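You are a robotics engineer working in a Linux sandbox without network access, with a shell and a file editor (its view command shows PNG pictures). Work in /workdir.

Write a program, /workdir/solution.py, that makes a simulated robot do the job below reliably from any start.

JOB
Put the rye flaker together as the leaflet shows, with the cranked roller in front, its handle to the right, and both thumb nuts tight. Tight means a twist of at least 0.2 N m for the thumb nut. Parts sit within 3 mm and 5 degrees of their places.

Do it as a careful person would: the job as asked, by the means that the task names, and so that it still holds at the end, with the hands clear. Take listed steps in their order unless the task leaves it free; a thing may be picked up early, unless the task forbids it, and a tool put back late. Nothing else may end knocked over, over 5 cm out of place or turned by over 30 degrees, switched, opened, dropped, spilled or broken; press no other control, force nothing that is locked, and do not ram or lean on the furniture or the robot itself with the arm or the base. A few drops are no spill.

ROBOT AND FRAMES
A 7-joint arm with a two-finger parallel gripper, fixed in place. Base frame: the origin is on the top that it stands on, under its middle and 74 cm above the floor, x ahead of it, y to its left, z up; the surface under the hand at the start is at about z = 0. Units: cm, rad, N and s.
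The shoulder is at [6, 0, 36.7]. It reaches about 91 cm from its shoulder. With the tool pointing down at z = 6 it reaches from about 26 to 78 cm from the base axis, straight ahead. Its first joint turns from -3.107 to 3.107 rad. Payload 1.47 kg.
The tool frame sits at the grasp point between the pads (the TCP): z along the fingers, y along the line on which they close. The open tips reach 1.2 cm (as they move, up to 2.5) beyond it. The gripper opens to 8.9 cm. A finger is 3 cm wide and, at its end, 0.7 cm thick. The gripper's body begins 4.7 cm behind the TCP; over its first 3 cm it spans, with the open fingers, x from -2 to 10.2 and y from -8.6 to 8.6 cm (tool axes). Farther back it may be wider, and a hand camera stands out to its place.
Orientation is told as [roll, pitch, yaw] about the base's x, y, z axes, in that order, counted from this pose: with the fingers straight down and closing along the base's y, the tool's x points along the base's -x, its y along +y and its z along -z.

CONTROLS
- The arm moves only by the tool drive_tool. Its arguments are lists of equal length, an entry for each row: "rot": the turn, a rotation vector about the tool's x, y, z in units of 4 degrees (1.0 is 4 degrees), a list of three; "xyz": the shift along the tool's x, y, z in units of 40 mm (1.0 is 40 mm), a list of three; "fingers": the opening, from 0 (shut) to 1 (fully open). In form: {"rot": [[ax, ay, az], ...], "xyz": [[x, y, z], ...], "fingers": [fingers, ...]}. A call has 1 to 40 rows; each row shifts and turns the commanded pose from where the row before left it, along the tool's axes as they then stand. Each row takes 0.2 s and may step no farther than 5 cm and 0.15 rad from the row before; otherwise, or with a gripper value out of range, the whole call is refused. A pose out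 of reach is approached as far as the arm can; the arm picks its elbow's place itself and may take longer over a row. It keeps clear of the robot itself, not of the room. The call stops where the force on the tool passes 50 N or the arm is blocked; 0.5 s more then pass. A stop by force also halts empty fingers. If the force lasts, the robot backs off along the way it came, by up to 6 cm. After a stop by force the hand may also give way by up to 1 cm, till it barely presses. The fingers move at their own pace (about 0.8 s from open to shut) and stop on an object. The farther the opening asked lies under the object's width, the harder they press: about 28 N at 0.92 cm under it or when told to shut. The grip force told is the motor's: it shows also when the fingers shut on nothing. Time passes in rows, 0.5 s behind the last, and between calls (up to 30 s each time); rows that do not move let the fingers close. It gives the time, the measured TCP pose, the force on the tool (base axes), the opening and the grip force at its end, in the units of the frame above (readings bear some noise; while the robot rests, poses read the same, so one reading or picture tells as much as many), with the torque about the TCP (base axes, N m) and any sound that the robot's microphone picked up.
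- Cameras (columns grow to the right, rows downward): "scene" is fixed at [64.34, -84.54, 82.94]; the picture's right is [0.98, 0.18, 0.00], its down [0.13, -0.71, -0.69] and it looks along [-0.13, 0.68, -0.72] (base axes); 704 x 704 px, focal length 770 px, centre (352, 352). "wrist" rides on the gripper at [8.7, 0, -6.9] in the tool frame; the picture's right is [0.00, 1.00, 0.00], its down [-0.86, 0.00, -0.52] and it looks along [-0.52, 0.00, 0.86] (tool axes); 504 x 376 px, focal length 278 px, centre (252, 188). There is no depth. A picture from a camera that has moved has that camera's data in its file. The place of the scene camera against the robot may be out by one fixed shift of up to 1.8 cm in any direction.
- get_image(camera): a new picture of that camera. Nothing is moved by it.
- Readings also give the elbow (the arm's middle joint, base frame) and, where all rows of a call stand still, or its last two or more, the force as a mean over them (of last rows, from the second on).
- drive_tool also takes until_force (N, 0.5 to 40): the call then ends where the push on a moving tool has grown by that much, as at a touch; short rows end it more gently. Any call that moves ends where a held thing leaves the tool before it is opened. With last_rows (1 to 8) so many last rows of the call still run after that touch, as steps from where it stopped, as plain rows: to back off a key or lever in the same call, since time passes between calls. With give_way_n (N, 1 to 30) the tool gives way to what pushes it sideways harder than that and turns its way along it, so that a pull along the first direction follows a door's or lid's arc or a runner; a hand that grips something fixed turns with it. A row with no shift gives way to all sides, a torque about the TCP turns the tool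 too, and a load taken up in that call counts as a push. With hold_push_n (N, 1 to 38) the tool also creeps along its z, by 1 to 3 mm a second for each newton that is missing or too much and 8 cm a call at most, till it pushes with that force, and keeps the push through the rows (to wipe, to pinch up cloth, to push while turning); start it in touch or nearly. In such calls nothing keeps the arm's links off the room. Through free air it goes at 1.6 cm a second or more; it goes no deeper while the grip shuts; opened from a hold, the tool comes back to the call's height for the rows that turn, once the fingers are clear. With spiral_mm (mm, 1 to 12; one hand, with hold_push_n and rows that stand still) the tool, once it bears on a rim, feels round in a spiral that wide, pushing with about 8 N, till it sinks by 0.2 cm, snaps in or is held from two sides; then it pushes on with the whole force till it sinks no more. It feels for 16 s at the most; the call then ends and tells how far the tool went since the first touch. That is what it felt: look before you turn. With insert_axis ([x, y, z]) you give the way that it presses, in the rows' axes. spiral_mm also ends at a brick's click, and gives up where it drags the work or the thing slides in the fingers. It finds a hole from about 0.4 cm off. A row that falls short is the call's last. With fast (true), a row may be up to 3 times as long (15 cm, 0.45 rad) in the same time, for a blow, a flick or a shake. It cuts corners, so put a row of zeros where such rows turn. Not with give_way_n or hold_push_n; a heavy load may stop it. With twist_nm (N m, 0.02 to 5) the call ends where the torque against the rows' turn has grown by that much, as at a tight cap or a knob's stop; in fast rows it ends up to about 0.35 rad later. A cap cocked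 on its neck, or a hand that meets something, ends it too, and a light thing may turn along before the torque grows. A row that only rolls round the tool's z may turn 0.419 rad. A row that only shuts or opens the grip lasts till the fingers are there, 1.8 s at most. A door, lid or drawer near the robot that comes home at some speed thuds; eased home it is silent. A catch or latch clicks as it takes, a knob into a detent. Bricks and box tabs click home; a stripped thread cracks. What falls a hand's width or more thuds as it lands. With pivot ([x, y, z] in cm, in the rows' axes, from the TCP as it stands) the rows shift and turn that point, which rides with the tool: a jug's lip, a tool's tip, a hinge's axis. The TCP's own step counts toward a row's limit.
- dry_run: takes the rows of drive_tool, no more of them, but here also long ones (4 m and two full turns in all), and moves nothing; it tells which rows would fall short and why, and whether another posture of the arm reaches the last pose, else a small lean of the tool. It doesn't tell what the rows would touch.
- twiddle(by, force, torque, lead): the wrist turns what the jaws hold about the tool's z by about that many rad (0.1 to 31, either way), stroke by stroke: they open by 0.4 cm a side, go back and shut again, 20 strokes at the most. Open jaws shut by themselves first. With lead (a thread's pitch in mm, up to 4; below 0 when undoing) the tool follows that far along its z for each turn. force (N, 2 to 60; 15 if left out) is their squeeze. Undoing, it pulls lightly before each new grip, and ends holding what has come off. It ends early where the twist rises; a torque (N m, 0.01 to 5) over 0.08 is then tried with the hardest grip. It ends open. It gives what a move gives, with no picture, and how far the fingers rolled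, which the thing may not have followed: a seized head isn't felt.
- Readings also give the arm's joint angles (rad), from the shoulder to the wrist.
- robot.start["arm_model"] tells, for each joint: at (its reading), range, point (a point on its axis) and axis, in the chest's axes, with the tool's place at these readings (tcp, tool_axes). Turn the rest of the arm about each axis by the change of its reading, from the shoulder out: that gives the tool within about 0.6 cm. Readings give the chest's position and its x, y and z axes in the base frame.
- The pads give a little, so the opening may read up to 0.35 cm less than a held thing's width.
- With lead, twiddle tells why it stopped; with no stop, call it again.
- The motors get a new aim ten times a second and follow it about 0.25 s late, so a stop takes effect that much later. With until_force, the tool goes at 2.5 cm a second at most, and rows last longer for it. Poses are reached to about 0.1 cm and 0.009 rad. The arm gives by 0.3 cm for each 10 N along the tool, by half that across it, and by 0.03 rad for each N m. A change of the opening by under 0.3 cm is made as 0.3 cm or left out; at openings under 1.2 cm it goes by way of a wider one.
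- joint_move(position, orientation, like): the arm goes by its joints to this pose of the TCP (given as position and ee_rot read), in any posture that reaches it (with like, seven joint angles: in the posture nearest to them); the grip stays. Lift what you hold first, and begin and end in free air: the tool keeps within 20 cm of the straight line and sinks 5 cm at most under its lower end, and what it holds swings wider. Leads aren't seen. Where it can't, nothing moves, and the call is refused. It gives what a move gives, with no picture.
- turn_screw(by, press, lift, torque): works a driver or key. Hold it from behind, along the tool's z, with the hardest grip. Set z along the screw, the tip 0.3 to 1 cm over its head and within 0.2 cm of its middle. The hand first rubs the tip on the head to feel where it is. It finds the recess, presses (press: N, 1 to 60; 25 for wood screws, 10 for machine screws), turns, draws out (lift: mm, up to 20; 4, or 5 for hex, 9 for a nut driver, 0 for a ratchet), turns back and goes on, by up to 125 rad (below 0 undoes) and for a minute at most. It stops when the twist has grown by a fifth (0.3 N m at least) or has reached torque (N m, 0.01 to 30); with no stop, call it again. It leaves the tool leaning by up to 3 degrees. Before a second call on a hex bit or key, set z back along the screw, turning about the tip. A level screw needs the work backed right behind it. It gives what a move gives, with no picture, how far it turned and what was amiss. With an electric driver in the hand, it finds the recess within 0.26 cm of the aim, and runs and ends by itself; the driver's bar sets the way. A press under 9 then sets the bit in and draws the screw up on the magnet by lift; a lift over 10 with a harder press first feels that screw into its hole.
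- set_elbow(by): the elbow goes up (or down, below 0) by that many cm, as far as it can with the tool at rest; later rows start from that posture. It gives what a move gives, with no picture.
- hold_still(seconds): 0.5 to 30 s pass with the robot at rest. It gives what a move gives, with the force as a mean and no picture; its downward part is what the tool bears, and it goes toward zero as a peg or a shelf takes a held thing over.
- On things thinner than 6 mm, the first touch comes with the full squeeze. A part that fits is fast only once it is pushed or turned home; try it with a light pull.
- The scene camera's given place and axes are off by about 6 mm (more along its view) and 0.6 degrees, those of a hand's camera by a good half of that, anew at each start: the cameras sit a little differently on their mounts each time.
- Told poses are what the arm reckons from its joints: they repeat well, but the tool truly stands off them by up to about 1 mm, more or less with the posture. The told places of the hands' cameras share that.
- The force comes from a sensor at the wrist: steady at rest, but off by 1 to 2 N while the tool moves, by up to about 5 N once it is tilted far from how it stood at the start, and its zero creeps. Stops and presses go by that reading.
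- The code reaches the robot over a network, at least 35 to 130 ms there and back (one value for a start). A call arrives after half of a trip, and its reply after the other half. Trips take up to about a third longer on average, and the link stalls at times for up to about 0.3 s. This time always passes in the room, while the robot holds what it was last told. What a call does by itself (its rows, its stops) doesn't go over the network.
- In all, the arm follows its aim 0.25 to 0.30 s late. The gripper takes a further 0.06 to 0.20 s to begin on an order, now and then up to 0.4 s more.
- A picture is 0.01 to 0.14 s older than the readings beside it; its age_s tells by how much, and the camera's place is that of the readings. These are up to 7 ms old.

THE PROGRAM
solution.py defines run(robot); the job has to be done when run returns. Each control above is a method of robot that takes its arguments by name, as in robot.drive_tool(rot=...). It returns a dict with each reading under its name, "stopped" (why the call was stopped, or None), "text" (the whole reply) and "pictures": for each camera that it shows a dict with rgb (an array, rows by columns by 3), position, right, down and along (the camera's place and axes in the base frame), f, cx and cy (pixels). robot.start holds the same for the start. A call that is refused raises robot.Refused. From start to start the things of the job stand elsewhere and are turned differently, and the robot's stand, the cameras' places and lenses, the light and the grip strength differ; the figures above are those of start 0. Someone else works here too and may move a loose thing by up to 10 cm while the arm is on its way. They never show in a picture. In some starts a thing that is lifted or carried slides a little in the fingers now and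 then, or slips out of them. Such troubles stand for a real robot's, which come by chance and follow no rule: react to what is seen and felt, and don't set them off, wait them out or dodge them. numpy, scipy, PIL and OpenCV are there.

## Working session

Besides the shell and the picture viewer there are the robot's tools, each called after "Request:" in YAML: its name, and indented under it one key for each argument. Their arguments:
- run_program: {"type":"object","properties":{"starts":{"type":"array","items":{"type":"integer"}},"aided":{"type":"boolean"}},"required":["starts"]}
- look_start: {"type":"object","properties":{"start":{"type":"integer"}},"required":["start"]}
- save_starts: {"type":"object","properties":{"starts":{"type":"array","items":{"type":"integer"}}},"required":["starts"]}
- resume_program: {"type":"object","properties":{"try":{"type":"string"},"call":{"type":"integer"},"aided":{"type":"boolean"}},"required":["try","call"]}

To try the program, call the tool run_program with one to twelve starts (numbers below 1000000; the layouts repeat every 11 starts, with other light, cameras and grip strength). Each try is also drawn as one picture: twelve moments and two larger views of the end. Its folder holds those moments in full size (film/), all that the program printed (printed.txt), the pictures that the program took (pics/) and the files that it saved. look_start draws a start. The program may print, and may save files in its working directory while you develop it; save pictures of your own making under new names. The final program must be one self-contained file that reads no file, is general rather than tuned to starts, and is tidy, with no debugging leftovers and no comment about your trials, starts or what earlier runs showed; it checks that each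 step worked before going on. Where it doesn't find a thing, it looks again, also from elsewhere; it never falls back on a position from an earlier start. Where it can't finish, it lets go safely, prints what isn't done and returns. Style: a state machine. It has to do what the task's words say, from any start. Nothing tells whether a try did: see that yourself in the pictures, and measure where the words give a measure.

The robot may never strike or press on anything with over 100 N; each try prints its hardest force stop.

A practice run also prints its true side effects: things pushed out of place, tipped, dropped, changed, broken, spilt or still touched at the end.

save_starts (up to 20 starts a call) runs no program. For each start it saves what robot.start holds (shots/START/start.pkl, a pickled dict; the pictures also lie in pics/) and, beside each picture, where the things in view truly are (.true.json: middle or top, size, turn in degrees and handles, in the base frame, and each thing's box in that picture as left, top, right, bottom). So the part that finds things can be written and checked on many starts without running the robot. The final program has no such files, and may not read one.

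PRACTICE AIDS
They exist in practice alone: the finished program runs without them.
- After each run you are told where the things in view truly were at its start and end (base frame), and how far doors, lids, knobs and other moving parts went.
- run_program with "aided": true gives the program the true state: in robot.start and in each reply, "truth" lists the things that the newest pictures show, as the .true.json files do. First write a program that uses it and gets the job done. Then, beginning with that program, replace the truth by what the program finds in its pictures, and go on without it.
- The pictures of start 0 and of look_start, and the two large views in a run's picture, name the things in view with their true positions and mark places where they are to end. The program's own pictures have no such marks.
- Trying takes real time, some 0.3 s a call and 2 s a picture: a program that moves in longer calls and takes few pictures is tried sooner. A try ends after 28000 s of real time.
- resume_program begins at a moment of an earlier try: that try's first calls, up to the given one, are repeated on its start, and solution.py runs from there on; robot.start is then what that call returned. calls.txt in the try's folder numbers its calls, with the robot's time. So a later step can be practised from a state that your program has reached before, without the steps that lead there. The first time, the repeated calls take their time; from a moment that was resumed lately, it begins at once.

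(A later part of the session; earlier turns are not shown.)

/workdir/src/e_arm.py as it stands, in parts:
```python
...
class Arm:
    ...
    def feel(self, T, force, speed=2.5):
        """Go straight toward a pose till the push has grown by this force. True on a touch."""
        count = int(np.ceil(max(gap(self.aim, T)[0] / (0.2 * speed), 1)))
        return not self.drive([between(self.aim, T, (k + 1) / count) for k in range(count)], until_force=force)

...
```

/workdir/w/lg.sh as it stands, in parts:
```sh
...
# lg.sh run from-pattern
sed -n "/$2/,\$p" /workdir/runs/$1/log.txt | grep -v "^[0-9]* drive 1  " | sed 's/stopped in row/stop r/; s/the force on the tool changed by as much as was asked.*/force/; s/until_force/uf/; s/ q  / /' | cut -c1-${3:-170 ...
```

```bash
cd /workdir; F='s/stopped in row/stop r/; s/the force on the tool changed by as much as was asked.*/force/; s/until_force/uf/; s/ q  / /'; for r in 2 9 3 4; do echo "--- $r"; grep -E "^==|>>>|cpu|!!|among|grip tilt|SLID" runs/018_start$r/log.txt | sed -n '/!! drop/,$p' | awk '{printf "%s ", ($1=="==" ? $2 : "[" $0 "]")} END {print ""}' | tr -s ' ' | cut -c1-1800; done; sed -n '/!! drop/,$p' runs/018_start9/log.txt | sed "$F" | cut -c1-200 | tail -12; python3 w/show.py 018_start9 -3,-2,-1 1.1
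```

```text
--- 2
[!! drop catcher [47.43 13.95 13.04]] [>>> trouble: the catcher has left the fingers] recover plan [ grip tilt 0 w 5.6 cost 0.18 park False at [45.27 10.83 -0. ]] find [ among catcher 0.90 [47.04 11.99 -0. ] up 1.00] [ among catcher 0.91 [47.05 12. -0.01] up 1.00] [ cpu 7.2] plan [ cpu 4.4] [ grip tilt 0 w 5.6 cost 0.18 park False at [47.05 12. -0.01]] reach take carry align slide push check plan [ grip tilt 0 w 1.6 cost 0.00 park False at [48.08 26.87 -0. ]] reach take carry [!! drop bearing [48.11 26.86 13.49]] [>>> trouble: the bearing has left the fingers] recover plan [ grip tilt 0 w 1.6 cost 0.00 park False at [48.11 26.86 -0.01]] find [ among bearing 0.87 [47.24 28.63 0.8 ] up 0.00] [ among bearing 0.88 [47.22 28.61 0.8 ] up 0.00] [ cpu 3.2] plan [ grip tilt 0 w 1.6 cost 0.00 park False at [34.25 25.27 -0.02]] reach take carry align insert check plan [ grip tilt 38 w 7.9 cost 4.72 park True at [47.22 28.61 0.8 ]] reach take park plan [ grip tilt 0 w 1.6 cost 0.00 park False at [47.01 26.99 0. ]] reach take carry align insert check plan [ grip tilt 0 w 4.0 cost 0.00 park False at [ 39.17 -14.33 7.77]] reach take carry [!! drop cranked roller [ 39.18 -14.27 17.96]] [>>> trouble: the cranked roller has left the fingers] recover plan [ grip tilt 0 w 4.0 cost 0.00 park False at [ 39.18 -14.27 7.78]] find [ among cranked roller 0.29 [ 47.19 -17.28 2. ] up 0.20] [ among cranked roller 0.32 [ 58.2 -45.43 2. ] up 0.20] [ among cranked roller 0.29 [ 58.28 -45.55 1.99] up 0.20] [ among cranked roller 0.27 [ 33.3 -71.98 2. ] up 0.20] [>>> not found: cranked roller] [ cpu 49.3] give_up [>>> not done: cranked roller, plain roller, keeper, keeper, panel, panel, plate, nut, nut, hopper] 
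--- 9
[!! drop catcher [36.34 20.33 13.05]] [>>> trouble: the catcher has left the fingers] recover plan [ grip tilt 0 w 5.6 cost 0.18 park False at [39.11 17.73 0.01]] find [ among catcher 0.87 [37.76 17.86 2.8 ] up -0.00] [ among catcher 0.88 [37.71 17.9 2.8 ] up 0.00] [ cpu 6.3] plan [>>> no way to bring the catcher to its seat] [ cpu 7.7] [ grip tilt 89 w 5.6 cost 0.18 park False at [37.71 17.9 2.8 ]] give_up [>>> not done: catcher, bearing, bearing, cranked roller, plain roller, keeper, keeper, panel, panel, plate, nut, nut, hopper] 
--- 3
[!! drop catcher [46.69 61.75 13.3 ]] [>>> trouble: the catcher has left the fingers] recover plan [ grip tilt 9 w 5.6 cost 0.70 park False at [47.6 65.61 0.02]] find [ among catcher 0.86 [48.04 63.02 -0. ] up 1.00] [ among catcher 0.88 [48.01 63.01 -0.01] up 1.00] [ cpu 5.9] plan [ cpu 4.6] [ grip tilt 9 w 5.6 cost 0.70 park False at [48.01 63.01 -0.01]] reach take carry align slide push check plan [ grip tilt 0 w 1.6 cost 0.00 park False at [43.33 17.56 -0.02]] reach take [>>> trouble: the bearing is no longer before the fingers] recover plan [ grip tilt 0 w 1.6 cost 0.00 park False at [43.27 17.52 -0.03]] reach [ among bearing 0.82 [35.52 18.46 -0. ] up 1.00] plan [ grip tilt 0 w 1.6 cost 0.00 park False at [18.71 34.32 -0.01]] reach take carry [!! drop bearing [18.66 34.44 13.48]] [>>> trouble: the bearing has left the fingers] recover plan [ grip tilt 0 w 1.6 cost 0.00 park False at [18.66 34.44 -0.02]] find [ among bearing 0.88 [19.44 31.53 3. ] up -1.00] [ among bearing 0.95 [19.44 31.52 3. ] up -1.00] [ cpu 3.5] plan [ grip tilt 0 w 1.6 cost 0.00 park False at [35.52 18.46 -0. ]] reach take carry align insert check plan [ grip tilt 30 w 7.9 cost 5.14 park True at [19.44 31.52 3. ]] reach plan [ grip tilt 0 w 1.6 cost 0.00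 park False at [19.42 31.55 -0.01]] reach take carry align insert check plan [ grip tilt 0 w 4.0 cost 0.00 park False at [38.38 4.84 7.75]] reach take carry [!! drop cranked roller [38.32 4.96 17.96]] [>>> trouble: the cranked roller has left the fingers] recover plan [ grip tilt 0 w 4.0 cost 0.00 park False at [38.32 4.96 7.79]] find [ among cranked roller 0.34 [37.2 6.9 2. ] up 0.20] [ among cranked roller 0.34 [ 14.89 -40.05 2. ] up 0.20] [ among cranked roller 0.29 [67.42 15.79 1.99] up 0.20] [ among cranked roller 0.29 [67.23 15.7 2. ] up 0
--- 4
[!! drop catcher [76.95 26.46 13.46]] [>>> trouble: the catcher has left the fingers] recover plan [ grip tilt 20 w 5.6 cost 1.23 park False at [81.07 26.33 0.01]] find [ among catcher 0.93 [78.88 26.02 3.39] up -1.00] [ among catcher 0.90 [78.78 26.17 -0.01] up 1.00] [ cpu 6.0] plan [ cpu 4.8] [ grip tilt 9 w 5.6 cost 0.70 park False at [78.78 26.17 -0.01]] reach take carry align slide push check plan [ grip tilt 0 w 1.6 cost 0.00 park False at [47.61 30.22 -0.02]] reach take carry [!! drop bearing [47.74 30.23 13.48]] [>>> trouble: the bearing has left the fingers] recover plan [ grip tilt 0 w 1.6 cost 0.00 park False at [47.74 30.23 -0.02]] find [ among bearing 0.94 [48.41 29.1 3. ] up -1.00] [ among bearing 0.95 [48.4 29.09 3. ] up -1.00] [ cpu 3.1] plan [ grip tilt 0 w 1.6 cost 0.00 park False at [58.34 24.33 -0. ]] reach [ among bearing 0.86 [61.12 19.28 -0. ] up 1.00] plan [ grip tilt 0 w 1.6 cost 0.00 park False at [61.12 19.28 -0. ]] reach [ among bearing 0.86 [62.48 16.5 -0. ] up 1.00] plan [ grip tilt 0 w 1.6 cost 0.00 park False at [62.48 16.5 -0. ]] reach take carry align insert check plan [ grip tilt 30 w 7.9 cost 5.14 park True at [48.4 29.09 3. ]] reach plan [ grip tilt 0 w 1.6 cost 0.00 park False at [48.39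 29.09 -0.01]] reach plan [ grip tilt 30 w 7.9 cost 5.14 park True at [48.4 29.11 3. ]] reach plan [ grip tilt 0 w 1.6 cost 0.00 park False at [48.4 29.09 -0. ]] reach plan [ grip tilt 30 w 7.9 cost 5.14 park True at [48.39 29.1 3. ]] reach plan [ grip tilt 0 w 1.6 cost 0.00 park False at [48.4 29.1 -0. ]] reach plan [ grip tilt 30 w 7.9 cost 5.14 park True at [48.4 29.11 3. ]] reach plan [ grip tilt 0 w 1.6 cost 0.00 park False at [48.39 29.06 -0.01]] reach take carry align insert check plan [ grip tilt 0 w 4.0 cost 0.00 park False at [ 41.37 -13.09 
75 joint 0  t 136.1 [35.37 11.84 22.97] F [ 0.3 -0.2  0.4] w 8.88 0.0 q [ 0.4 -0.5 -0.2  2.9  0.5  0.7 -1.6]  
76 picture 20
    among catcher 0.88 [37.71 17.9   2.8 ] up 0.00
   cpu 6.3
    leaflet [75.9  -4.66] -46 | frame [ 39.32 -20.39] -50 | rest [ 74.78 -16.73] 122 | cranked roller [ 71.57 -18.82] -57 | plain roller [ 78.06 -14.67] 122 | holder [49.2   7.41] 157 | panel [48.05  
== plan catcher catcher
>>> no way to bring the catcher to its seat
   cpu 7.7
    grip tilt 89 w 5.6 cost 0.18 park False at [37.71 17.9   2.8 ]
== give_up catcher catcher
77 drive 14 {'uf': 10.0} t 150.6 [35.36 11.91 29.99] F [-0.4 -0.2  0.3] w 8.88 0.1  
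>>> not done: catcher, bearing, bearing, cranked roller, plain roller, keeper, keeper, panel, panel, plate, nut, nut, hopper
```

View /workdir/w/a.png

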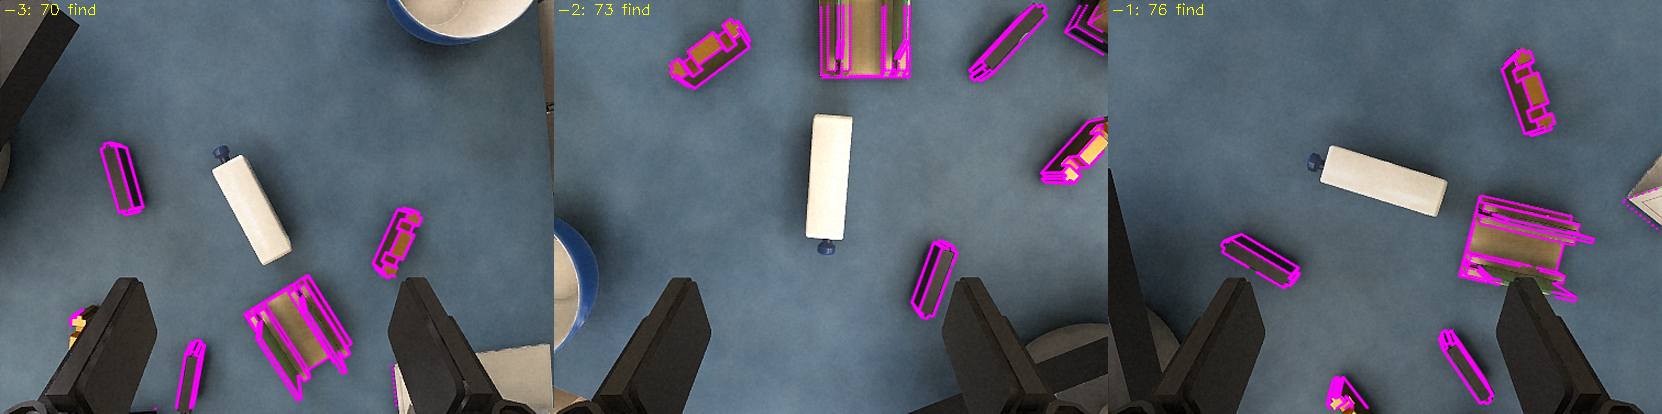

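```bash
cd /workdir && ls -la . src w | head -120 && wc -l src/*.py && cat build.py && cat src/a_head.py src/b_geom.py src/c_parts.py
```

```text
.:
total 140
drwxr-xr-x  8 agent agent   4096 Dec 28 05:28 .
drwxr-xr-x 22 root  root    4096 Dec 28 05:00 ..
-rw-r--r--  1 agent agent    232 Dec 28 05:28 build.py
drwxr-xr-x  2 agent agent   4096 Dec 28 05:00 pics
drwxr-xr-x 47 agent agent   4096 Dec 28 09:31 runs
drwxr-xr-x 22 agent agent   4096 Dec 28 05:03 shots
-rw-r--r--  1 agent agent 104205 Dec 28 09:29 solution.py
drwxr-xr-x  2 agent agent   4096 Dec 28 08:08 src
drwxr-xr-x  3 agent agent   4096 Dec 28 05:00 start0
drwxr-xr-x  3 agent agent   4096 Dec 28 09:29 w

src:
total 120
drwxr-xr-x 2 agent agent  4096 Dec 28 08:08 .
drwxr-xr-x 8 agent agent  4096 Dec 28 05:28 ..
-rw-r--r-- 1 agent agent   609 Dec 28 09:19 a_head.py
-rw-r--r-- 1 agent agent  7838 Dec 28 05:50 b_geom.py
-rw-r--r-- 1 agent agent 11246 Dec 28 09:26 c_parts.py
-rw-r--r-- 1 agent agent 16284 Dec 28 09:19 d_vision.py
-rw-r--r-- 1 agent agent  7496 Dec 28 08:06 e_arm.py
-rw-r--r-- 1 agent agent  5418 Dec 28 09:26 f_world.py
-rw-r--r-- 1 agent agent 17944 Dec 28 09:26 g_plan.py
-rw-r--r-- 1 agent agent  7681 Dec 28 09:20 h_hand.py
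-rw-r--r-- 1 agent agent  9275 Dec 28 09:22 i_eyes.py
-rw-r--r-- 1 agent agent 13773 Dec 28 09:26 j_job.py

w:
total 4892
drwxr-xr-x 3 agent agent    4096 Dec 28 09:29 .
drwxr-xr-x 8 agent agent    4096 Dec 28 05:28 ..
-rw-r--r-- 1 agent agent    2996 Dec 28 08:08 L.py
-rw-r--r-- 1 agent agent 1011242 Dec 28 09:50 a.png
-rw-r--r-- 1 agent agent 2019626 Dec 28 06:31 b.png
-rw-r--r-- 1 agent agent    2312 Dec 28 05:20 ba0.py
-rw-r--r-- 1 agent agent 1708937 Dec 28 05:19 c.png
-rw-r--r-- 1 agent agent    1432 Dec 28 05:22 d1.py
-rw-r--r-- 1 agent agent    1724 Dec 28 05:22 d2.py
-rw-r--r-- 1 agent agent    2336 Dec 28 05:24 d3.py
-rw-r--r-- 1 agent agent    1174 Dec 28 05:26 d4.py
-rw-r--r-- 1 agent agent    5943 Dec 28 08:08 dbg.py
-rw-r--r-- 1 agent agent    2763 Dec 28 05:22 dims.py
-rw-r--r-- 1 agent agent     675 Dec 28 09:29 drop.py
-rw-r--r-- 1 agent agent      20 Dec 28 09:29 dropall.py
-rw-r--r-- 1 agent agent     624 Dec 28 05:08 e1.py
-rw-r--r-- 1 agent agent    1624 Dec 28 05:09 e2.py
-rw-r--r-- 1 agent agent    2019 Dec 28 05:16 e3.py
-rw-r--r-- 1 agent agent    1501 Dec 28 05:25 e4.py
-rw-r--r-- 1 agent agent    2336 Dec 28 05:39 e5.py
-rw-r--r-- 1 agent agent    1519 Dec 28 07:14 e6.py
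-rw-r--r-- 1 agent agent    1516 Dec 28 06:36 e7.py
-rw-r--r-- 1 agent agent     329 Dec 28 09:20 ed.py
-rwxr-xr-x 1 agent agent     259 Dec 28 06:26 lg.sh
-rw-r--r-- 1 agent agent    1062 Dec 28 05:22 m004.pkl
-rw-r--r-- 1 agent agent     453 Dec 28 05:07 mont.py
-rw-r--r-- 1 agent agent    1687 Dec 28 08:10 o1
-rw-r--r-- 1 agent agent     297 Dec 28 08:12 o10.txt
-rw-r--r-- 1 agent agent    1867 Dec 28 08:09 o2
-rw-r--r-- 1 agent agent     315 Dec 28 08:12 o7.txt
-rw-r--r-- 1 agent agent    1123 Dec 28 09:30 o8.txt
-rw-r--r-- 1 agent agent     292 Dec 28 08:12 o9.txt
-rw-r--r-- 1 agent agent    1202 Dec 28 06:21 show.py
drwxr-xr-x 2 agent agent    4096 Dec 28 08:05 src_before17
-rw-r--r-- 1 agent agent     863 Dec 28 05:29 t1.py
-rw-r--r-- 1 agent agent     271 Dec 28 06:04 t10.py
-rw-r--r-- 1 agent agent     498 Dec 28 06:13 t11.py
-rw-r--r-- 1 agent agent    1051 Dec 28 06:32 t12.py
-rw-r--r-- 1 agent agent     622 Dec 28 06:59 t13.py
-rw-r--r-- 1 agent agent    1664 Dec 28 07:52 t14.py
-rw-r--r-- 1 agent agent    1334 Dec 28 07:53 t15.py
-rw-r--r-- 1 agent agent     682 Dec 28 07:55 t16.py
-rw-r--r-- 1 agent agent     572 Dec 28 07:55 t17.py
-rw-r--r-- 1 agent agent     688 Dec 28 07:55 t18.py
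-rw-r--r-- 1 agent agent     704 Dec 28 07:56 t19.py
-rw-r--r-- 1 agent agent     444 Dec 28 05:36 t2.py
-rw-r--r-- 1 agent agent    1022 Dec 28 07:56 t20.py
-rw-r--r-- 1 agent agent     766 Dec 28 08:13 t21.py
-rw-r--r-- 1 agent agent     828 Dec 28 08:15 t22.py
-rw-r--r-- 1 agent agent     802 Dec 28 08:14 t23.py
-rw-r--r-- 1 agent agent     603 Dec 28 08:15 t24.py
-rw-r--r-- 1 agent agent    1813 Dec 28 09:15 t25.py
-rw-r--r-- 1 agent agent    1462 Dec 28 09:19 t26.py
-rw-r--r-- 1 agent agent     751 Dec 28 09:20 t27.py
-rw-r--r-- 1 agent agent     846 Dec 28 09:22 t28.py
-rw-r--r-- 1 agent agent     920 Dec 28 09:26 t29.py
-rw-r--r-- 1 agent agent     412 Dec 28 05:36 t3.py
-rw-r--r-- 1 agent agent     890 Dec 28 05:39 t4.py
-rw-r--r-- 1 agent agent     381 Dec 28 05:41 t5.py
-rw-r--r-- 1 agent agent    2516 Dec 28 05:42 t6.py
-rw-r--r-- 1 agent agent    1729 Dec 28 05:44 t7.py
-rw-r--r-- 1 agent agent     808 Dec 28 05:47 t8.py
-rw-r--r-- 1 agent agent    2127 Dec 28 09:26 t9.py
-rw-r--r-- 1 agent agent    1522 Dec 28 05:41 vw.py
-rw-r--r-- 1 agent agent    5006 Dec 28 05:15 xlib.py
   22 src/a_head.py
  190 src/b_geom.py
  227 src/c_parts.py
  324 src/d_vision.py
  172 src/e_arm.py
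  126 src/f_world.py
  323 src/g_plan.py
  162 src/h_hand.py
  178 src/i_eyes.py
  310 src/j_job.py
 2034 total
import sys,glob
src=''.join(open(f).read() for f in sorted(glob.glob('/workdir/src/[a-z]_*.py')))
for extra in sys.argv[1:]: src+='\n'+open(extra).read()
open('/workdir/solution.py','w').write(src)
compile(src,'solution.py','exec')
"""Put the rye flaker together as its leaflet shows.

Lengths are in cm, angles in rad, forces in N. A pose is a 4 x 4 matrix in the base frame.
The parts are found by their colours and measured by fitting their edges in the hand camera's
pictures. A state machine (class Job) takes them through the leaflet's steps.
"""
import collections
import contextlib
import copy
import functools
import heapq
import itertools
import re

import cv2
import numpy as np
from scipy import ndimage
from scipy.spatial import ConvexHull
from scipy.spatial.transform import Rotation

PI = np.pi
UP = np.array([0.0, 0.0, 1.0])


# ---------------------------------------------------------------- poses and shapes

def pose(at=(0, 0, 0), turn=None):
    T = np.eye(4)
    T[:3, 3] = at
    if turn is not None:
        T[:3, :3] = turn
    return T


def turned(vector):
    """The rotation matrix of a rotation vector."""
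    return cv2.Rodrigues(np.asarray(vector, float))[0]


def turn_vector(R):
    return Rotation.from_matrix(R).as_rotvec()


def spin(axis, angle):
    """A pose that is only turned, about x, y or z (axis 0, 1 or 2)."""
    return pose(turn=turned(np.eye(3)[axis] * angle))


def upright(x, y, yaw, z=0.0):
    return pose((x, y, z)) @ spin(2, yaw)


def inverse(T):
    return pose(-T[:3, :3].T @ T[:3, 3], T[:3, :3].T)


def placed(T, points):
    return np.asarray(points, float) @ T[:3, :3].T + T[:3, 3]


def shifted(T, by):
    return pose(T[:3, 3] + by, T[:3, :3])


def yaw_of(T):
    return np.arctan2(T[1, 0], T[0, 0])


def wrap(angle):
    return (angle + PI) % (2 * PI) - PI


def gap(A, B):
    """Distance and angle between two poses."""
    return np.linalg.norm(A[:3, 3] - B[:3, 3]), np.linalg.norm(turn_vector(A[:3, :3].T @ B[:3, :3]))


class Solid:
    """A convex body: its corners, the planes of its faces and the lines that show in a picture."""

    def __init__(self, corners, lines=(), rings=(), tube=None):
        self.corners = np.array(corners, float)
        self.planes = np.unique(np.round(ConvexHull(self.corners).equations, 5), axis=0)
        self.lines, self.rings, self.tube = list(lines), list(rings), tube


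def loft(lower, upper):
    """The solid between two polygons."""
    lower, upper = np.array(lower, float), np.array(upper, float)
    lines = list(zip(lower, upper))
    for rim in (lower, upper):
        lines += zip(rim, np.roll(rim, 1, 0))
    return Solid(np.vstack([lower, upper]), lines)


def oblong(xs, ys, z):
    return [(xs[0], ys[0], z), (xs[1], ys[0], z), (xs[1], ys[1], z), (xs[0], ys[1], z)]


def span(size):
    return (-size, size) if np.isscalar(size) else size


def box(xs, ys, zs):
    """A box; a single number stands for that far to both sides."""
    xs, ys, zs = span(xs), span(ys), span(zs)
    return loft(oblong(xs, ys, zs[0]), oblong(xs, ys, zs[1]))


def circle(centre, axis, radius, count):
    """Points on a circle, and its tangents there."""
    u = np.cross(axis, np.eye(3)[np.argmin(np.abs(axis))])
    u /= np.linalg.norm(u)
    v = np.cross(axis, u)
    a = (np.arange(count)[:, None] + 0.5) * 2 * PI / count
    return centre + radius * (np.cos(a) * u + np.sin(a) * v), np.cos(a) * v - np.sin(a) * u


def rod(start, end, radius):
    start, end = np.array(start, float), np.array(end, float)
    axis = (end - start) / np.linalg.norm(end - start)
    corners = np.vstack([circle(c, axis, radius, 12)[0] for c in (start, end)])
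    return Solid(corners, rings=[(c, axis, radius) for c in (start, end)], tube=(start, end, radius))


def walls(outer, inner, zs):
    """Four walls round an oblong hole; outer and inner are half sizes."""
    return ([box((s * inner[0], s * outer[0]), outer[1], zs) for s in (-1, 1)]
            + [box(inner[0], (s * inner[1], s * outer[1]), zs) for s in (-1, 1)])


class Shape:
    """A union of convex solids, with points along the edges that can be seen on it."""

    def __init__(self, solids, rings=(), step=0.25):
        self.solids = solids
        self.planes = np.vstack([s.planes for s in solids])
        self.first_plane = np.cumsum([0] + [len(s.planes) for s in solids[:-1]])
        self.corners = np.vstack([s.corners for s in solids])
        self.low, self.high = self.corners.min(0), self.corners.max(0)
        self.middle = (self.low + self.high) / 2
        self.radius = np.linalg.norm(self.corners - self.middle, axis=1).max()
        self.step = step
        points, tangents = [], []
        for a, b in (line for s in solids for line in s.lines):
            length = np.linalg.norm(b - a)
            count = max(1, int(length / step))
            points.append(a + (b - a) * (np.arange(count)[:, None] + 0.5) / count)
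            tangents.append(np.tile((b - a) / length, (count, 1)))
        self.points, self.tangents = np.zeros((0, 3)), np.zeros((0, 3))
        if points:
            points, tangents = np.vstack(points), np.vstack(tangents)
            keep = self.is_edge(points, tangents)
            self.points, self.tangents = points[keep], tangents[keep]
        for centre, axis, radius in list(rings) + [r for s in solids for r in s.rings]:
            points, tangents = circle(np.array(centre), np.array(axis), radius, max(16, int(2 * PI * radius / step)))
            self.points, self.tangents = np.vstack([self.points, points]), np.vstack([self.tangents, tangents])
        tubes = [np.linspace(s.corners[:12], s.corners[12:], 6).reshape(-1, 3) for s in solids if s.tube]
        self.probes = np.vstack([self.corners, self.points] + tubes)

    def distance(self, points):
        """Roughly how far points lie outside (below 0: inside)."""
        heights = points @ self.planes[:, :3].T + self.planes[:, 3]
        return np.maximum.reduceat(heights, self.first_plane, axis=1).min(1)

    def nearest(self, points, most):
        """The least distance of these points, if it is under `most`."""
        points = points[np.all((points > self.low - most) & (points < self.high + most), axis=1)]
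        return min(most, self.distance(points).min()) if len(points) else most

    def is_edge(self, points, tangents):
        """False where solids meet flush, or inside."""
        u = np.cross(tangents, np.eye(3)[np.argmin(np.abs(tangents), axis=1)])
        u /= np.linalg.norm(u, axis=1, keepdims=True)
        v = np.cross(tangents, u)
        angles = (np.arange(16) + 0.5) * PI / 8
        inside = sum(self.distance(points + 0.02 * (np.cos(a) * u + np.sin(a) * v)) < 1e-4 for a in angles)
        return (inside != 8) & (inside != 16)

    def edges(self, eye):
        """Edge points and tangents, with the outlines of the round solids as the eye has them."""
        points, tangents = [self.points], [self.tangents]
        for start, end, radius in (s.tube for s in self.solids if s.tube):
            length = np.linalg.norm(end - start)
            axis = (end - start) / length
            out = eye - start - axis * ((eye - start) @ axis)
            far = np.linalg.norm(out)
            if far > 1.2 * radius:
                count = max(2, int(length / self.step))
                along = start + (end - start) * (np.arange(count)[:, None] + 0.5) / count
                aside = np.cross(axis, out / far) * np.sqrt(1 - (radius / far) ** 2)
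                for s in (-1, 1):
                    points.append(along + radius * (s * aside + out * radius / far ** 2))
                    tangents.append(np.tile(axis, (count, 1)))
        return np.vstack(points), np.vstack(tangents)

    def crossing(self, eye, points, grown=0.0):
        """Where the rays from the eye (0) through the points (1) first enter the shape; inf if never."""
        rate = (points - eye) @ self.planes[:, :3].T
        height = self.planes[:, :3] @ eye + self.planes[:, 3] - grown
        t = -height / np.where(np.abs(rate) < 1e-9, 1e-9, rate)
        enter = np.maximum.reduceat(np.where(rate <= -1e-9, t, 0.0), self.first_plane, axis=1)
        leave = np.minimum.reduceat(np.where(rate <= -1e-9, np.inf, t), self.first_plane, axis=1)
        return np.where(enter < leave, enter, np.inf).min(1)


def apart(shape, T, other, U, most):
    """The room between two placed shapes, if it is under `most`."""
    if np.linalg.norm(placed(T, shape.middle) - placed(U, other.middle)) > shape.radius + other.radius + most:
        return most
    into = inverse(U) @ T
    return shape.nearest(placed(inverse(into), other.probes), other.nearest(placed(into, shape.probes), most))


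# ---------------------------------------------------------------- the things of the job
# The frame's axes: origin on the table between its cheeks, x to its right, -y to its front.

SIDES = (-1, 1)
FLOOR, SILL, POST_TOP, PLATE_TOP, STUD_TOP = 1.3, 6.0, 11.6, 12.4, 13.8
STUD = np.array([4.5, 5.1])
THREAD_START = 0.56  # how high over its seat a nut meets the thread
NUT_PITCH = 0.8  # mm
NUT_TWIST, TIGHT = 0.32, 0.22  # N m: what is aimed at, and the least that is accepted


def frame_shape():
    solids = [box(6.0, (-11.5, 7.0), (0, FLOOR)), box(3.6, (5.5, 6.0), (FLOOR, 3.95))]
    posts = (SILL, POST_TOP)
    for a in SIDES:
        rail = [(a * 2.87, -5.1), (a * 3.3, -6.0), (a * 3.6, -6.0), (a * 3.6, 5.5), (a * 2.87, 5.5)]
        solids += [box((a * 3.6, a * 5.2), 6.0, (FLOOR, SILL)),
                   loft([p + (FLOOR,) for p in rail], [p + (2.45,) for p in rail]),
                   rod((*(a * STUD), POST_TOP), (*(a * STUD), STUD_TOP), 0.24)]
        for b in SIDES:
            solids += [box((a * 3.6, a * 4.05), (b * 3.6, b * 4.0), posts),
                       box((a * 4.75, a * 5.2), (b * 3.6, b * 4.0), posts),
                       box((a * 4.0, a * 5.2), (b * 4.0, b * 6.0), posts),
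                       box((a * 3.6, a * 4.0), (b * 4.0, b * 4.75), posts),
                       box((a * 3.6, a * 4.0), (b * 5.25, b * 6.0), posts)]
    return Shape(solids)


def catcher_shape():
    """Its edges are rounded: only its foot, its knob and the outline of its rim show sharply."""
    sides = [((s * 2.69, -4.9), (s * 2.69, 4.9)) for s in SIDES] + [((-2.2, s * 5.39), (2.2, s * 5.39)) for s in SIDES]
    soft = [rod((*a, 3.29), (*b, 3.29), 0.11) for a, b in sides] + walls((2.78, 5.48), (2.6, 5.3), (0.3, 3.29))
    foot = Solid(box(2.69, 5.39, (0, 0.3)).corners, [np.array([(*a, 0), (*b, 0)]) for a, b in sides])
    knob = [rod((0, -5.5, 1.8), (0, -6.5, 1.8), 0.47), rod((0, -6.5, 1.8), (0, -7.45, 1.8), 0.87)]
    return Shape([Solid(solid.corners, tube=solid.tube) for solid in soft] + [foot] + knob)


def tongues(height):
    return [box(0.3, (s * 3.55, s * 3.95), (0, height)) for s in SIDES]


def bearing_shape():
    horns = [box(0.8, (s * 2.6, s * 3.55), (2.0, 3.0)) for s in SIDES]
    return Shape([box(0.8, 3.55, (0, 2.0)), box(0.8, 1.5, (2.0, 3.0))] + horns + tongues(3.0), step=0.15)


def roller_shape(cranked):
    solids = [rod((-r, 0, 0), (r, 0, 0), radius) for r, radius in ((1.5, 2.0), (3.5, 0.8))]
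    solids.append(rod((-5.6, 0, 0), (6.8 if cranked else 5.6, 0, 0), 0.5))
    if cranked:
        solids += [box((6.8, 7.2), 0.72, (-6.55, 0.7)), rod((7.2, 0, -5.85), (11.5, 0, -5.85), 0.85)]
    return Shape(solids, step=0.2)


def plate_shape():
    holes = [((*(s * STUD), 0.8), UP, 0.33) for s in SIDES]
    return Shape(walls((5.4, 6.2), (1.2, 1.9), (0, 0.8)) + walls((1.95, 2.65), (1.6, 2.3), (0.8, 2.2)), holes)


def hopper_shape():
    flare = loft(oblong(span(1.5), span(2.2), 1.7), oblong(span(2.77), span(4.57), 4.95))
    return Shape([box(1.5, 2.2, (0, 1.7)), flare] + walls((2.77, 4.57), (2.67, 4.47), (4.95, 7.2)))


def rest_shape():
    solids = [box(5.6, 6.2, (0, 0.7))] + [box((s * 3.8, s * 5.0), 5.5, (0.7, 7.25)) for s in SIDES]
    for s, k, j in itertools.product(SIDES, repeat=3):
        solids.append(box((s * 3.8, s * 5.0), (k * 3.85 + j * 0.58, k * 3.85 + j * 1.2), (7.25, 7.95)))
    return Shape(solids)


def holder_shape():
    rails = [box(5.0, (k * 2.75 + j * 0.27, k * 2.75 + j * 1.07), (0.5, 2.1)) for k in SIDES for j in SIDES]
    return Shape([box(5.0, 4.5, (0, 0.5))] + rails)


def leaflet_shape():
    """A leaning sheet on a foot; the origin is the middle of its lower edge and it faces -y."""
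    side = [(0, 0), (19.3, 0), (15.1, 26.5)]
    corners = [(s * 21.0, y, z) for s in SIDES for y, z in side]
    rim = np.array([(-21.0, 0, 0), (21.0, 0, 0), (21.0, 15.1, 26.5), (-21.0, 15.1, 26.5)])
    return Shape([Solid(corners, zip(rim, np.roll(rim, 1, 0)))], step=0.6)


SHAPES = {
    "frame": frame_shape(),
    "catcher": catcher_shape(),
    "bearing": bearing_shape(),
    "cranked roller": roller_shape(True),
    "plain roller": roller_shape(False),
    "keeper": Shape([box(0.8, 3.55, (0, 2.5))] + tongues(2.5), step=0.15),
    "panel": Shape([box(3.95, 0.2, (0, 5.6))], step=0.15),
    "plate": plate_shape(),
    "nut": Shape([rod((0, 0, 0.4), (0, 0, 1.6), 1.3), rod((0, 0, 0), (0, 0, 0.4), 0.6)],
                 [((0, 0, 1.6), UP, 0.36)], step=0.1),
    "hopper": hopper_shape(),
    "rest": rest_shape(),
    "holder": holder_shape(),
    "leaflet": leaflet_shape(),
}

COLOURS = {"frame": "wood", "rest": "wood", "holder": "wood", "leaflet": "pale", "catcher": "pale",
           "bearing": "bronze", "cranked roller": "pale", "plain roller": "pale", "keeper": "black",
           "panel": "green", "plate": "pale", "nut": "bronze", "hopper": "red"}

# A spot of another colour that tells which way round a thing is.
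MARKS = {"catcher": ("blue", (0, -7.0, 1.8)), "cranked roller": ("red", (9.4, 0, -5.85))}

# In how many turns about its z a thing looks the same.
TURNS = dict.fromkeys(SHAPES, 2) | {"frame": 1, "leaflet": 1, "catcher": 1, "cranked roller": 1, "nut": 12}

# What a carrier holds at the start, and its slots.
CARRIED = {"rest": (("cranked roller", "plain roller"), [(0, s * 3.85, 7.8) for s in SIDES]),
           "holder": (("panel", "panel"), [(0, s * 2.75, 0.5) for s in SIDES])}
CARRIER = {kind: carrier for carrier, (kinds, _) in CARRIED.items() for kind in kinds}

# The other ways in which a part may come to lie: turned about its x or y by so many degrees.
TIPPED = {"catcher": [(1, 90), (1, -90), (0, -90), (1, 180)], "bearing": [(1, 90), (1, 180)], "keeper": [(1, 90)],
          "cranked roller": [(0, 78.7), (0, -78.7)], "panel": [(0, 90)], "nut": [(1, 90), (1, 180)],
          "hopper": [(1, 75.6), (0, 64.4), (0, 180)]}


def lies(kind):
    """The poses in which a thing can rest on the table with its middle over the origin, upright first."""
    shape, found = SHAPES[kind], []
    for axis, angle in [(0, 0)] * (kind not in ("cranked roller", "panel")) + TIPPED.get(kind, []):
        turn = spin(axis, np.radians(angle))
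        x, y, _ = placed(turn, shape.middle)
        found.append(shifted(turn, (-x, -y, -placed(turn, shape.corners)[:, 2].min())))
    return found


# The leaflet's steps in their order: a part, its seat in the frame's axes, and how high over
# the seat it first meets its guides.
Step = collections.namedtuple("Step", "kind seat entry")
STEPS = ([Step("catcher", (0, 0, FLOOR), 1.2)]
         + [Step("bearing", (s * 4.4, 0, SILL), 5.6) for s in SIDES]
         + [Step("cranked roller", (0, -2.05, 8.5), 1.4), Step("plain roller", (0, 2.05, 8.5), 1.4)]
         + [Step("keeper", (s * 4.4, 0, 9.0), 2.6) for s in SIDES]
         + [Step("panel", (0, s * 5.0, SILL), 5.6) for s in SIDES]
         + [Step("plate", (0, 0, POST_TOP), 2.2)]
         + [Step("nut", (*(s * STUD), PLATE_TOP), 1.4) for s in SIDES]
         + [Step("hopper", (0, 0, PLATE_TOP), 1.4)])

# Ways to pinch a part, in its own axes: the heading of the line on which the fingers close, the
# point between the pads, the width there, the lowest height for the tips, how far the tips reach
# past the point, and how much less this way is liked.
Pinch = collections.namedtuple("Pinch", "heading point width low past cost", defaults=(1.2, 0.0))
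ALONG_X, ALONG_Y = 0.0, PI / 2
DRUM_ENDS = Pinch(ALONG_X, (0, 0, 0), 3.0, -9, past=-1.0, cost=0.3)
DRUM = Pinch(ALONG_Y, (0, 0, 0), 4.0, -1.4, past=1.4)
PINCHES = {
    "catcher": [Pinch(ALONG_X, (0, y, 1.7), 5.6, 0.7, cost=0.1 * abs(y + 2)) for y in (-3.8, -2, 0, 2, 3.8)]
    + [Pinch(ALONG_Y, (x, y, 2.4), width, 1.2, past=0.9, cost=2)
       for x in (-0.5, 0, 0.5) for y, width in ((5.4, 0.2), (-6.4, 2.2))]
    + [Pinch(ALONG_X, (s * 2.7, y, 2.2), 0.2, 1.0, cost=2) for s in SIDES for y in (-2, 0, 2)],
    "bearing": [Pinch(ALONG_X, (0, y, 1.5), 1.6, 0.8, cost=abs(y)) for y in (0, -1.5, 1.5)]
    + [Pinch(ALONG_Y, (0, 0, 1.5), 7.9, 0.4, cost=2)],
    "cranked roller": [DRUM, DRUM_ENDS],
    "plain roller": [DRUM, DRUM_ENDS],
    "keeper": [Pinch(ALONG_X, (0, y, 1.25), 1.6, 0.7, cost=abs(y)) for y in (0, -1.5, 1.5)]
    + [Pinch(ALONG_Y, (0, 0, 1.25), 7.9, 0.3, cost=2)],
    "panel": [Pinch(ALONG_Y, (x, 0, 4.9), 0.4, 4.05, cost=abs(x)) for x in (0, -1.5, 1.5)]
    + [Pinch(ALONG_X, (0, 0, 3.6), 7.9, 2.6, cost=2)],
    "plate": [Pinch(ALONG_X, (0, 0, 1.5), 3.9, 1.0), Pinch(ALONG_Y, (0, 0, 1.5), 5.3, 1.0, cost=0.1)],
    "nut": [Pinch(k * PI / 6, (0, 0, 1.0), 2.6, 0.35) for k in range(6)],
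    "hopper": [Pinch(ALONG_X, (0, y, 5.9), 5.54, 4.7, cost=0.5 * abs(y)) for y in (0, -2, 2)]
    + [Pinch(ALONG_Y, (0, s * 4.52, 6.3), 0.1, 5.3, cost=2) for s in SIDES]
    + [Pinch(ALONG_Y, (x, s * 4.52, 6.5), 0.1, 5.3, past=0.0, cost=3) for s in SIDES for x in (-1.2, -0.7, 0.7, 1.2)]
    + [Pinch(ALONG_X, (s * 2.72, y, 6.3), 0.1, 5.3, cost=2) for s in SIDES for y in (-2, 0, 2)],
}

# ---------------------------------------------------------------- the robot's own shapes

FULL_OPEN = 8.88
FINGERS_DOWN = pose(turn=np.diag([-1.0, 1.0, -1.0]))
HAND_CAMERA = pose((8.66, 0, -6.91), np.array([[0, -0.856, -0.517], [1, 0, 0], [0, -0.517, 0.856]]))
STAND = Shape([box((-14.0, 13.7), (-13.0, 22.0), (6.5, 10.0)), rod((0, 0, 0), (0, 0, 6.5), 11.2),
               rod((6, 0, 10), (6, 0, 42), 6.5)], step=0.8)


def tip_reach(width):
    """How far the finger tips stand beyond the TCP at this opening."""
    return np.sqrt(5.5 ** 2 - (width / 2 - 0.85) ** 2) - 3.0


def slab(half_x, outline):
    return loft([(-half_x, y, z) for y, z in outline], [(half_x, y, z) for y, z in outline])


def body_shape():
    """The hand without its fingers, with the camera on its bracket."""
    camera = [(7.3, -7.9), (9.6, -6.6), (10.9, -8.7), (8.7, -10.1)]
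    bracket = [(3.3, -12.3), (3.3, -11.0), (8.0, -8.3), (8.5, -9.5)]
    solids = [loft(oblong(span(2.4), span(5.0), -4.7), oblong(span(3.8), span(5.0), -15.0)),
              box((-5.6, -2.9), 1.5, (-12.0, -8.3))]
    for half_y, outline in ((1.3, camera), (0.6, bracket)):
        solids.append(loft([(x, -half_y, z) for x, z in outline], [(x, half_y, z) for x, z in outline]))
    return Shape(solids, step=0.8)


BODY = body_shape()


@functools.lru_cache(maxsize=None)
def fingers_at(width):
    h, e = width / 2, tip_reach(width)
    knuckle = [(h + 0.5, e - 4.2), (h + 1.7, e - 4.1), (h + 5.1, e - 6.6), (h + 4.3, e - 8.8), (h + 0.5, e - 5.2)]
    link = [(h + 0.5, e - 4.2), (h + 1.6, e - 5.0), (2.6, -6.8), (1.4, -6.4)]
    solids = []
    for s in SIDES:
        solids += [box(1.55, (s * h, s * (h + 0.75)), (e - 4.2, e)),
                   box(0.95, (s * (h + 0.75), s * (h + 1.4)), (e - 4.2, e - 1.0)),
                   slab(1.3, [(s * y, z) for y, z in knuckle]),
                   slab(1.4, [(s * y, z) for y, z in link])]
    return Shape(solids, step=0.45)


def finger_shape(width):
    return fingers_at(round(float(np.clip(width, 0.1, FULL_OPEN)), 1))


def tool_pose(at, yaw, pitch=0.0, roll=0.0):
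    """Fingers down, turned by yaw; a pitch above 0 swings them toward the side of the camera."""
    return pose(at) @ spin(2, yaw) @ spin(0, roll) @ spin(1, pitch) @ FINGERS_DOWN
```

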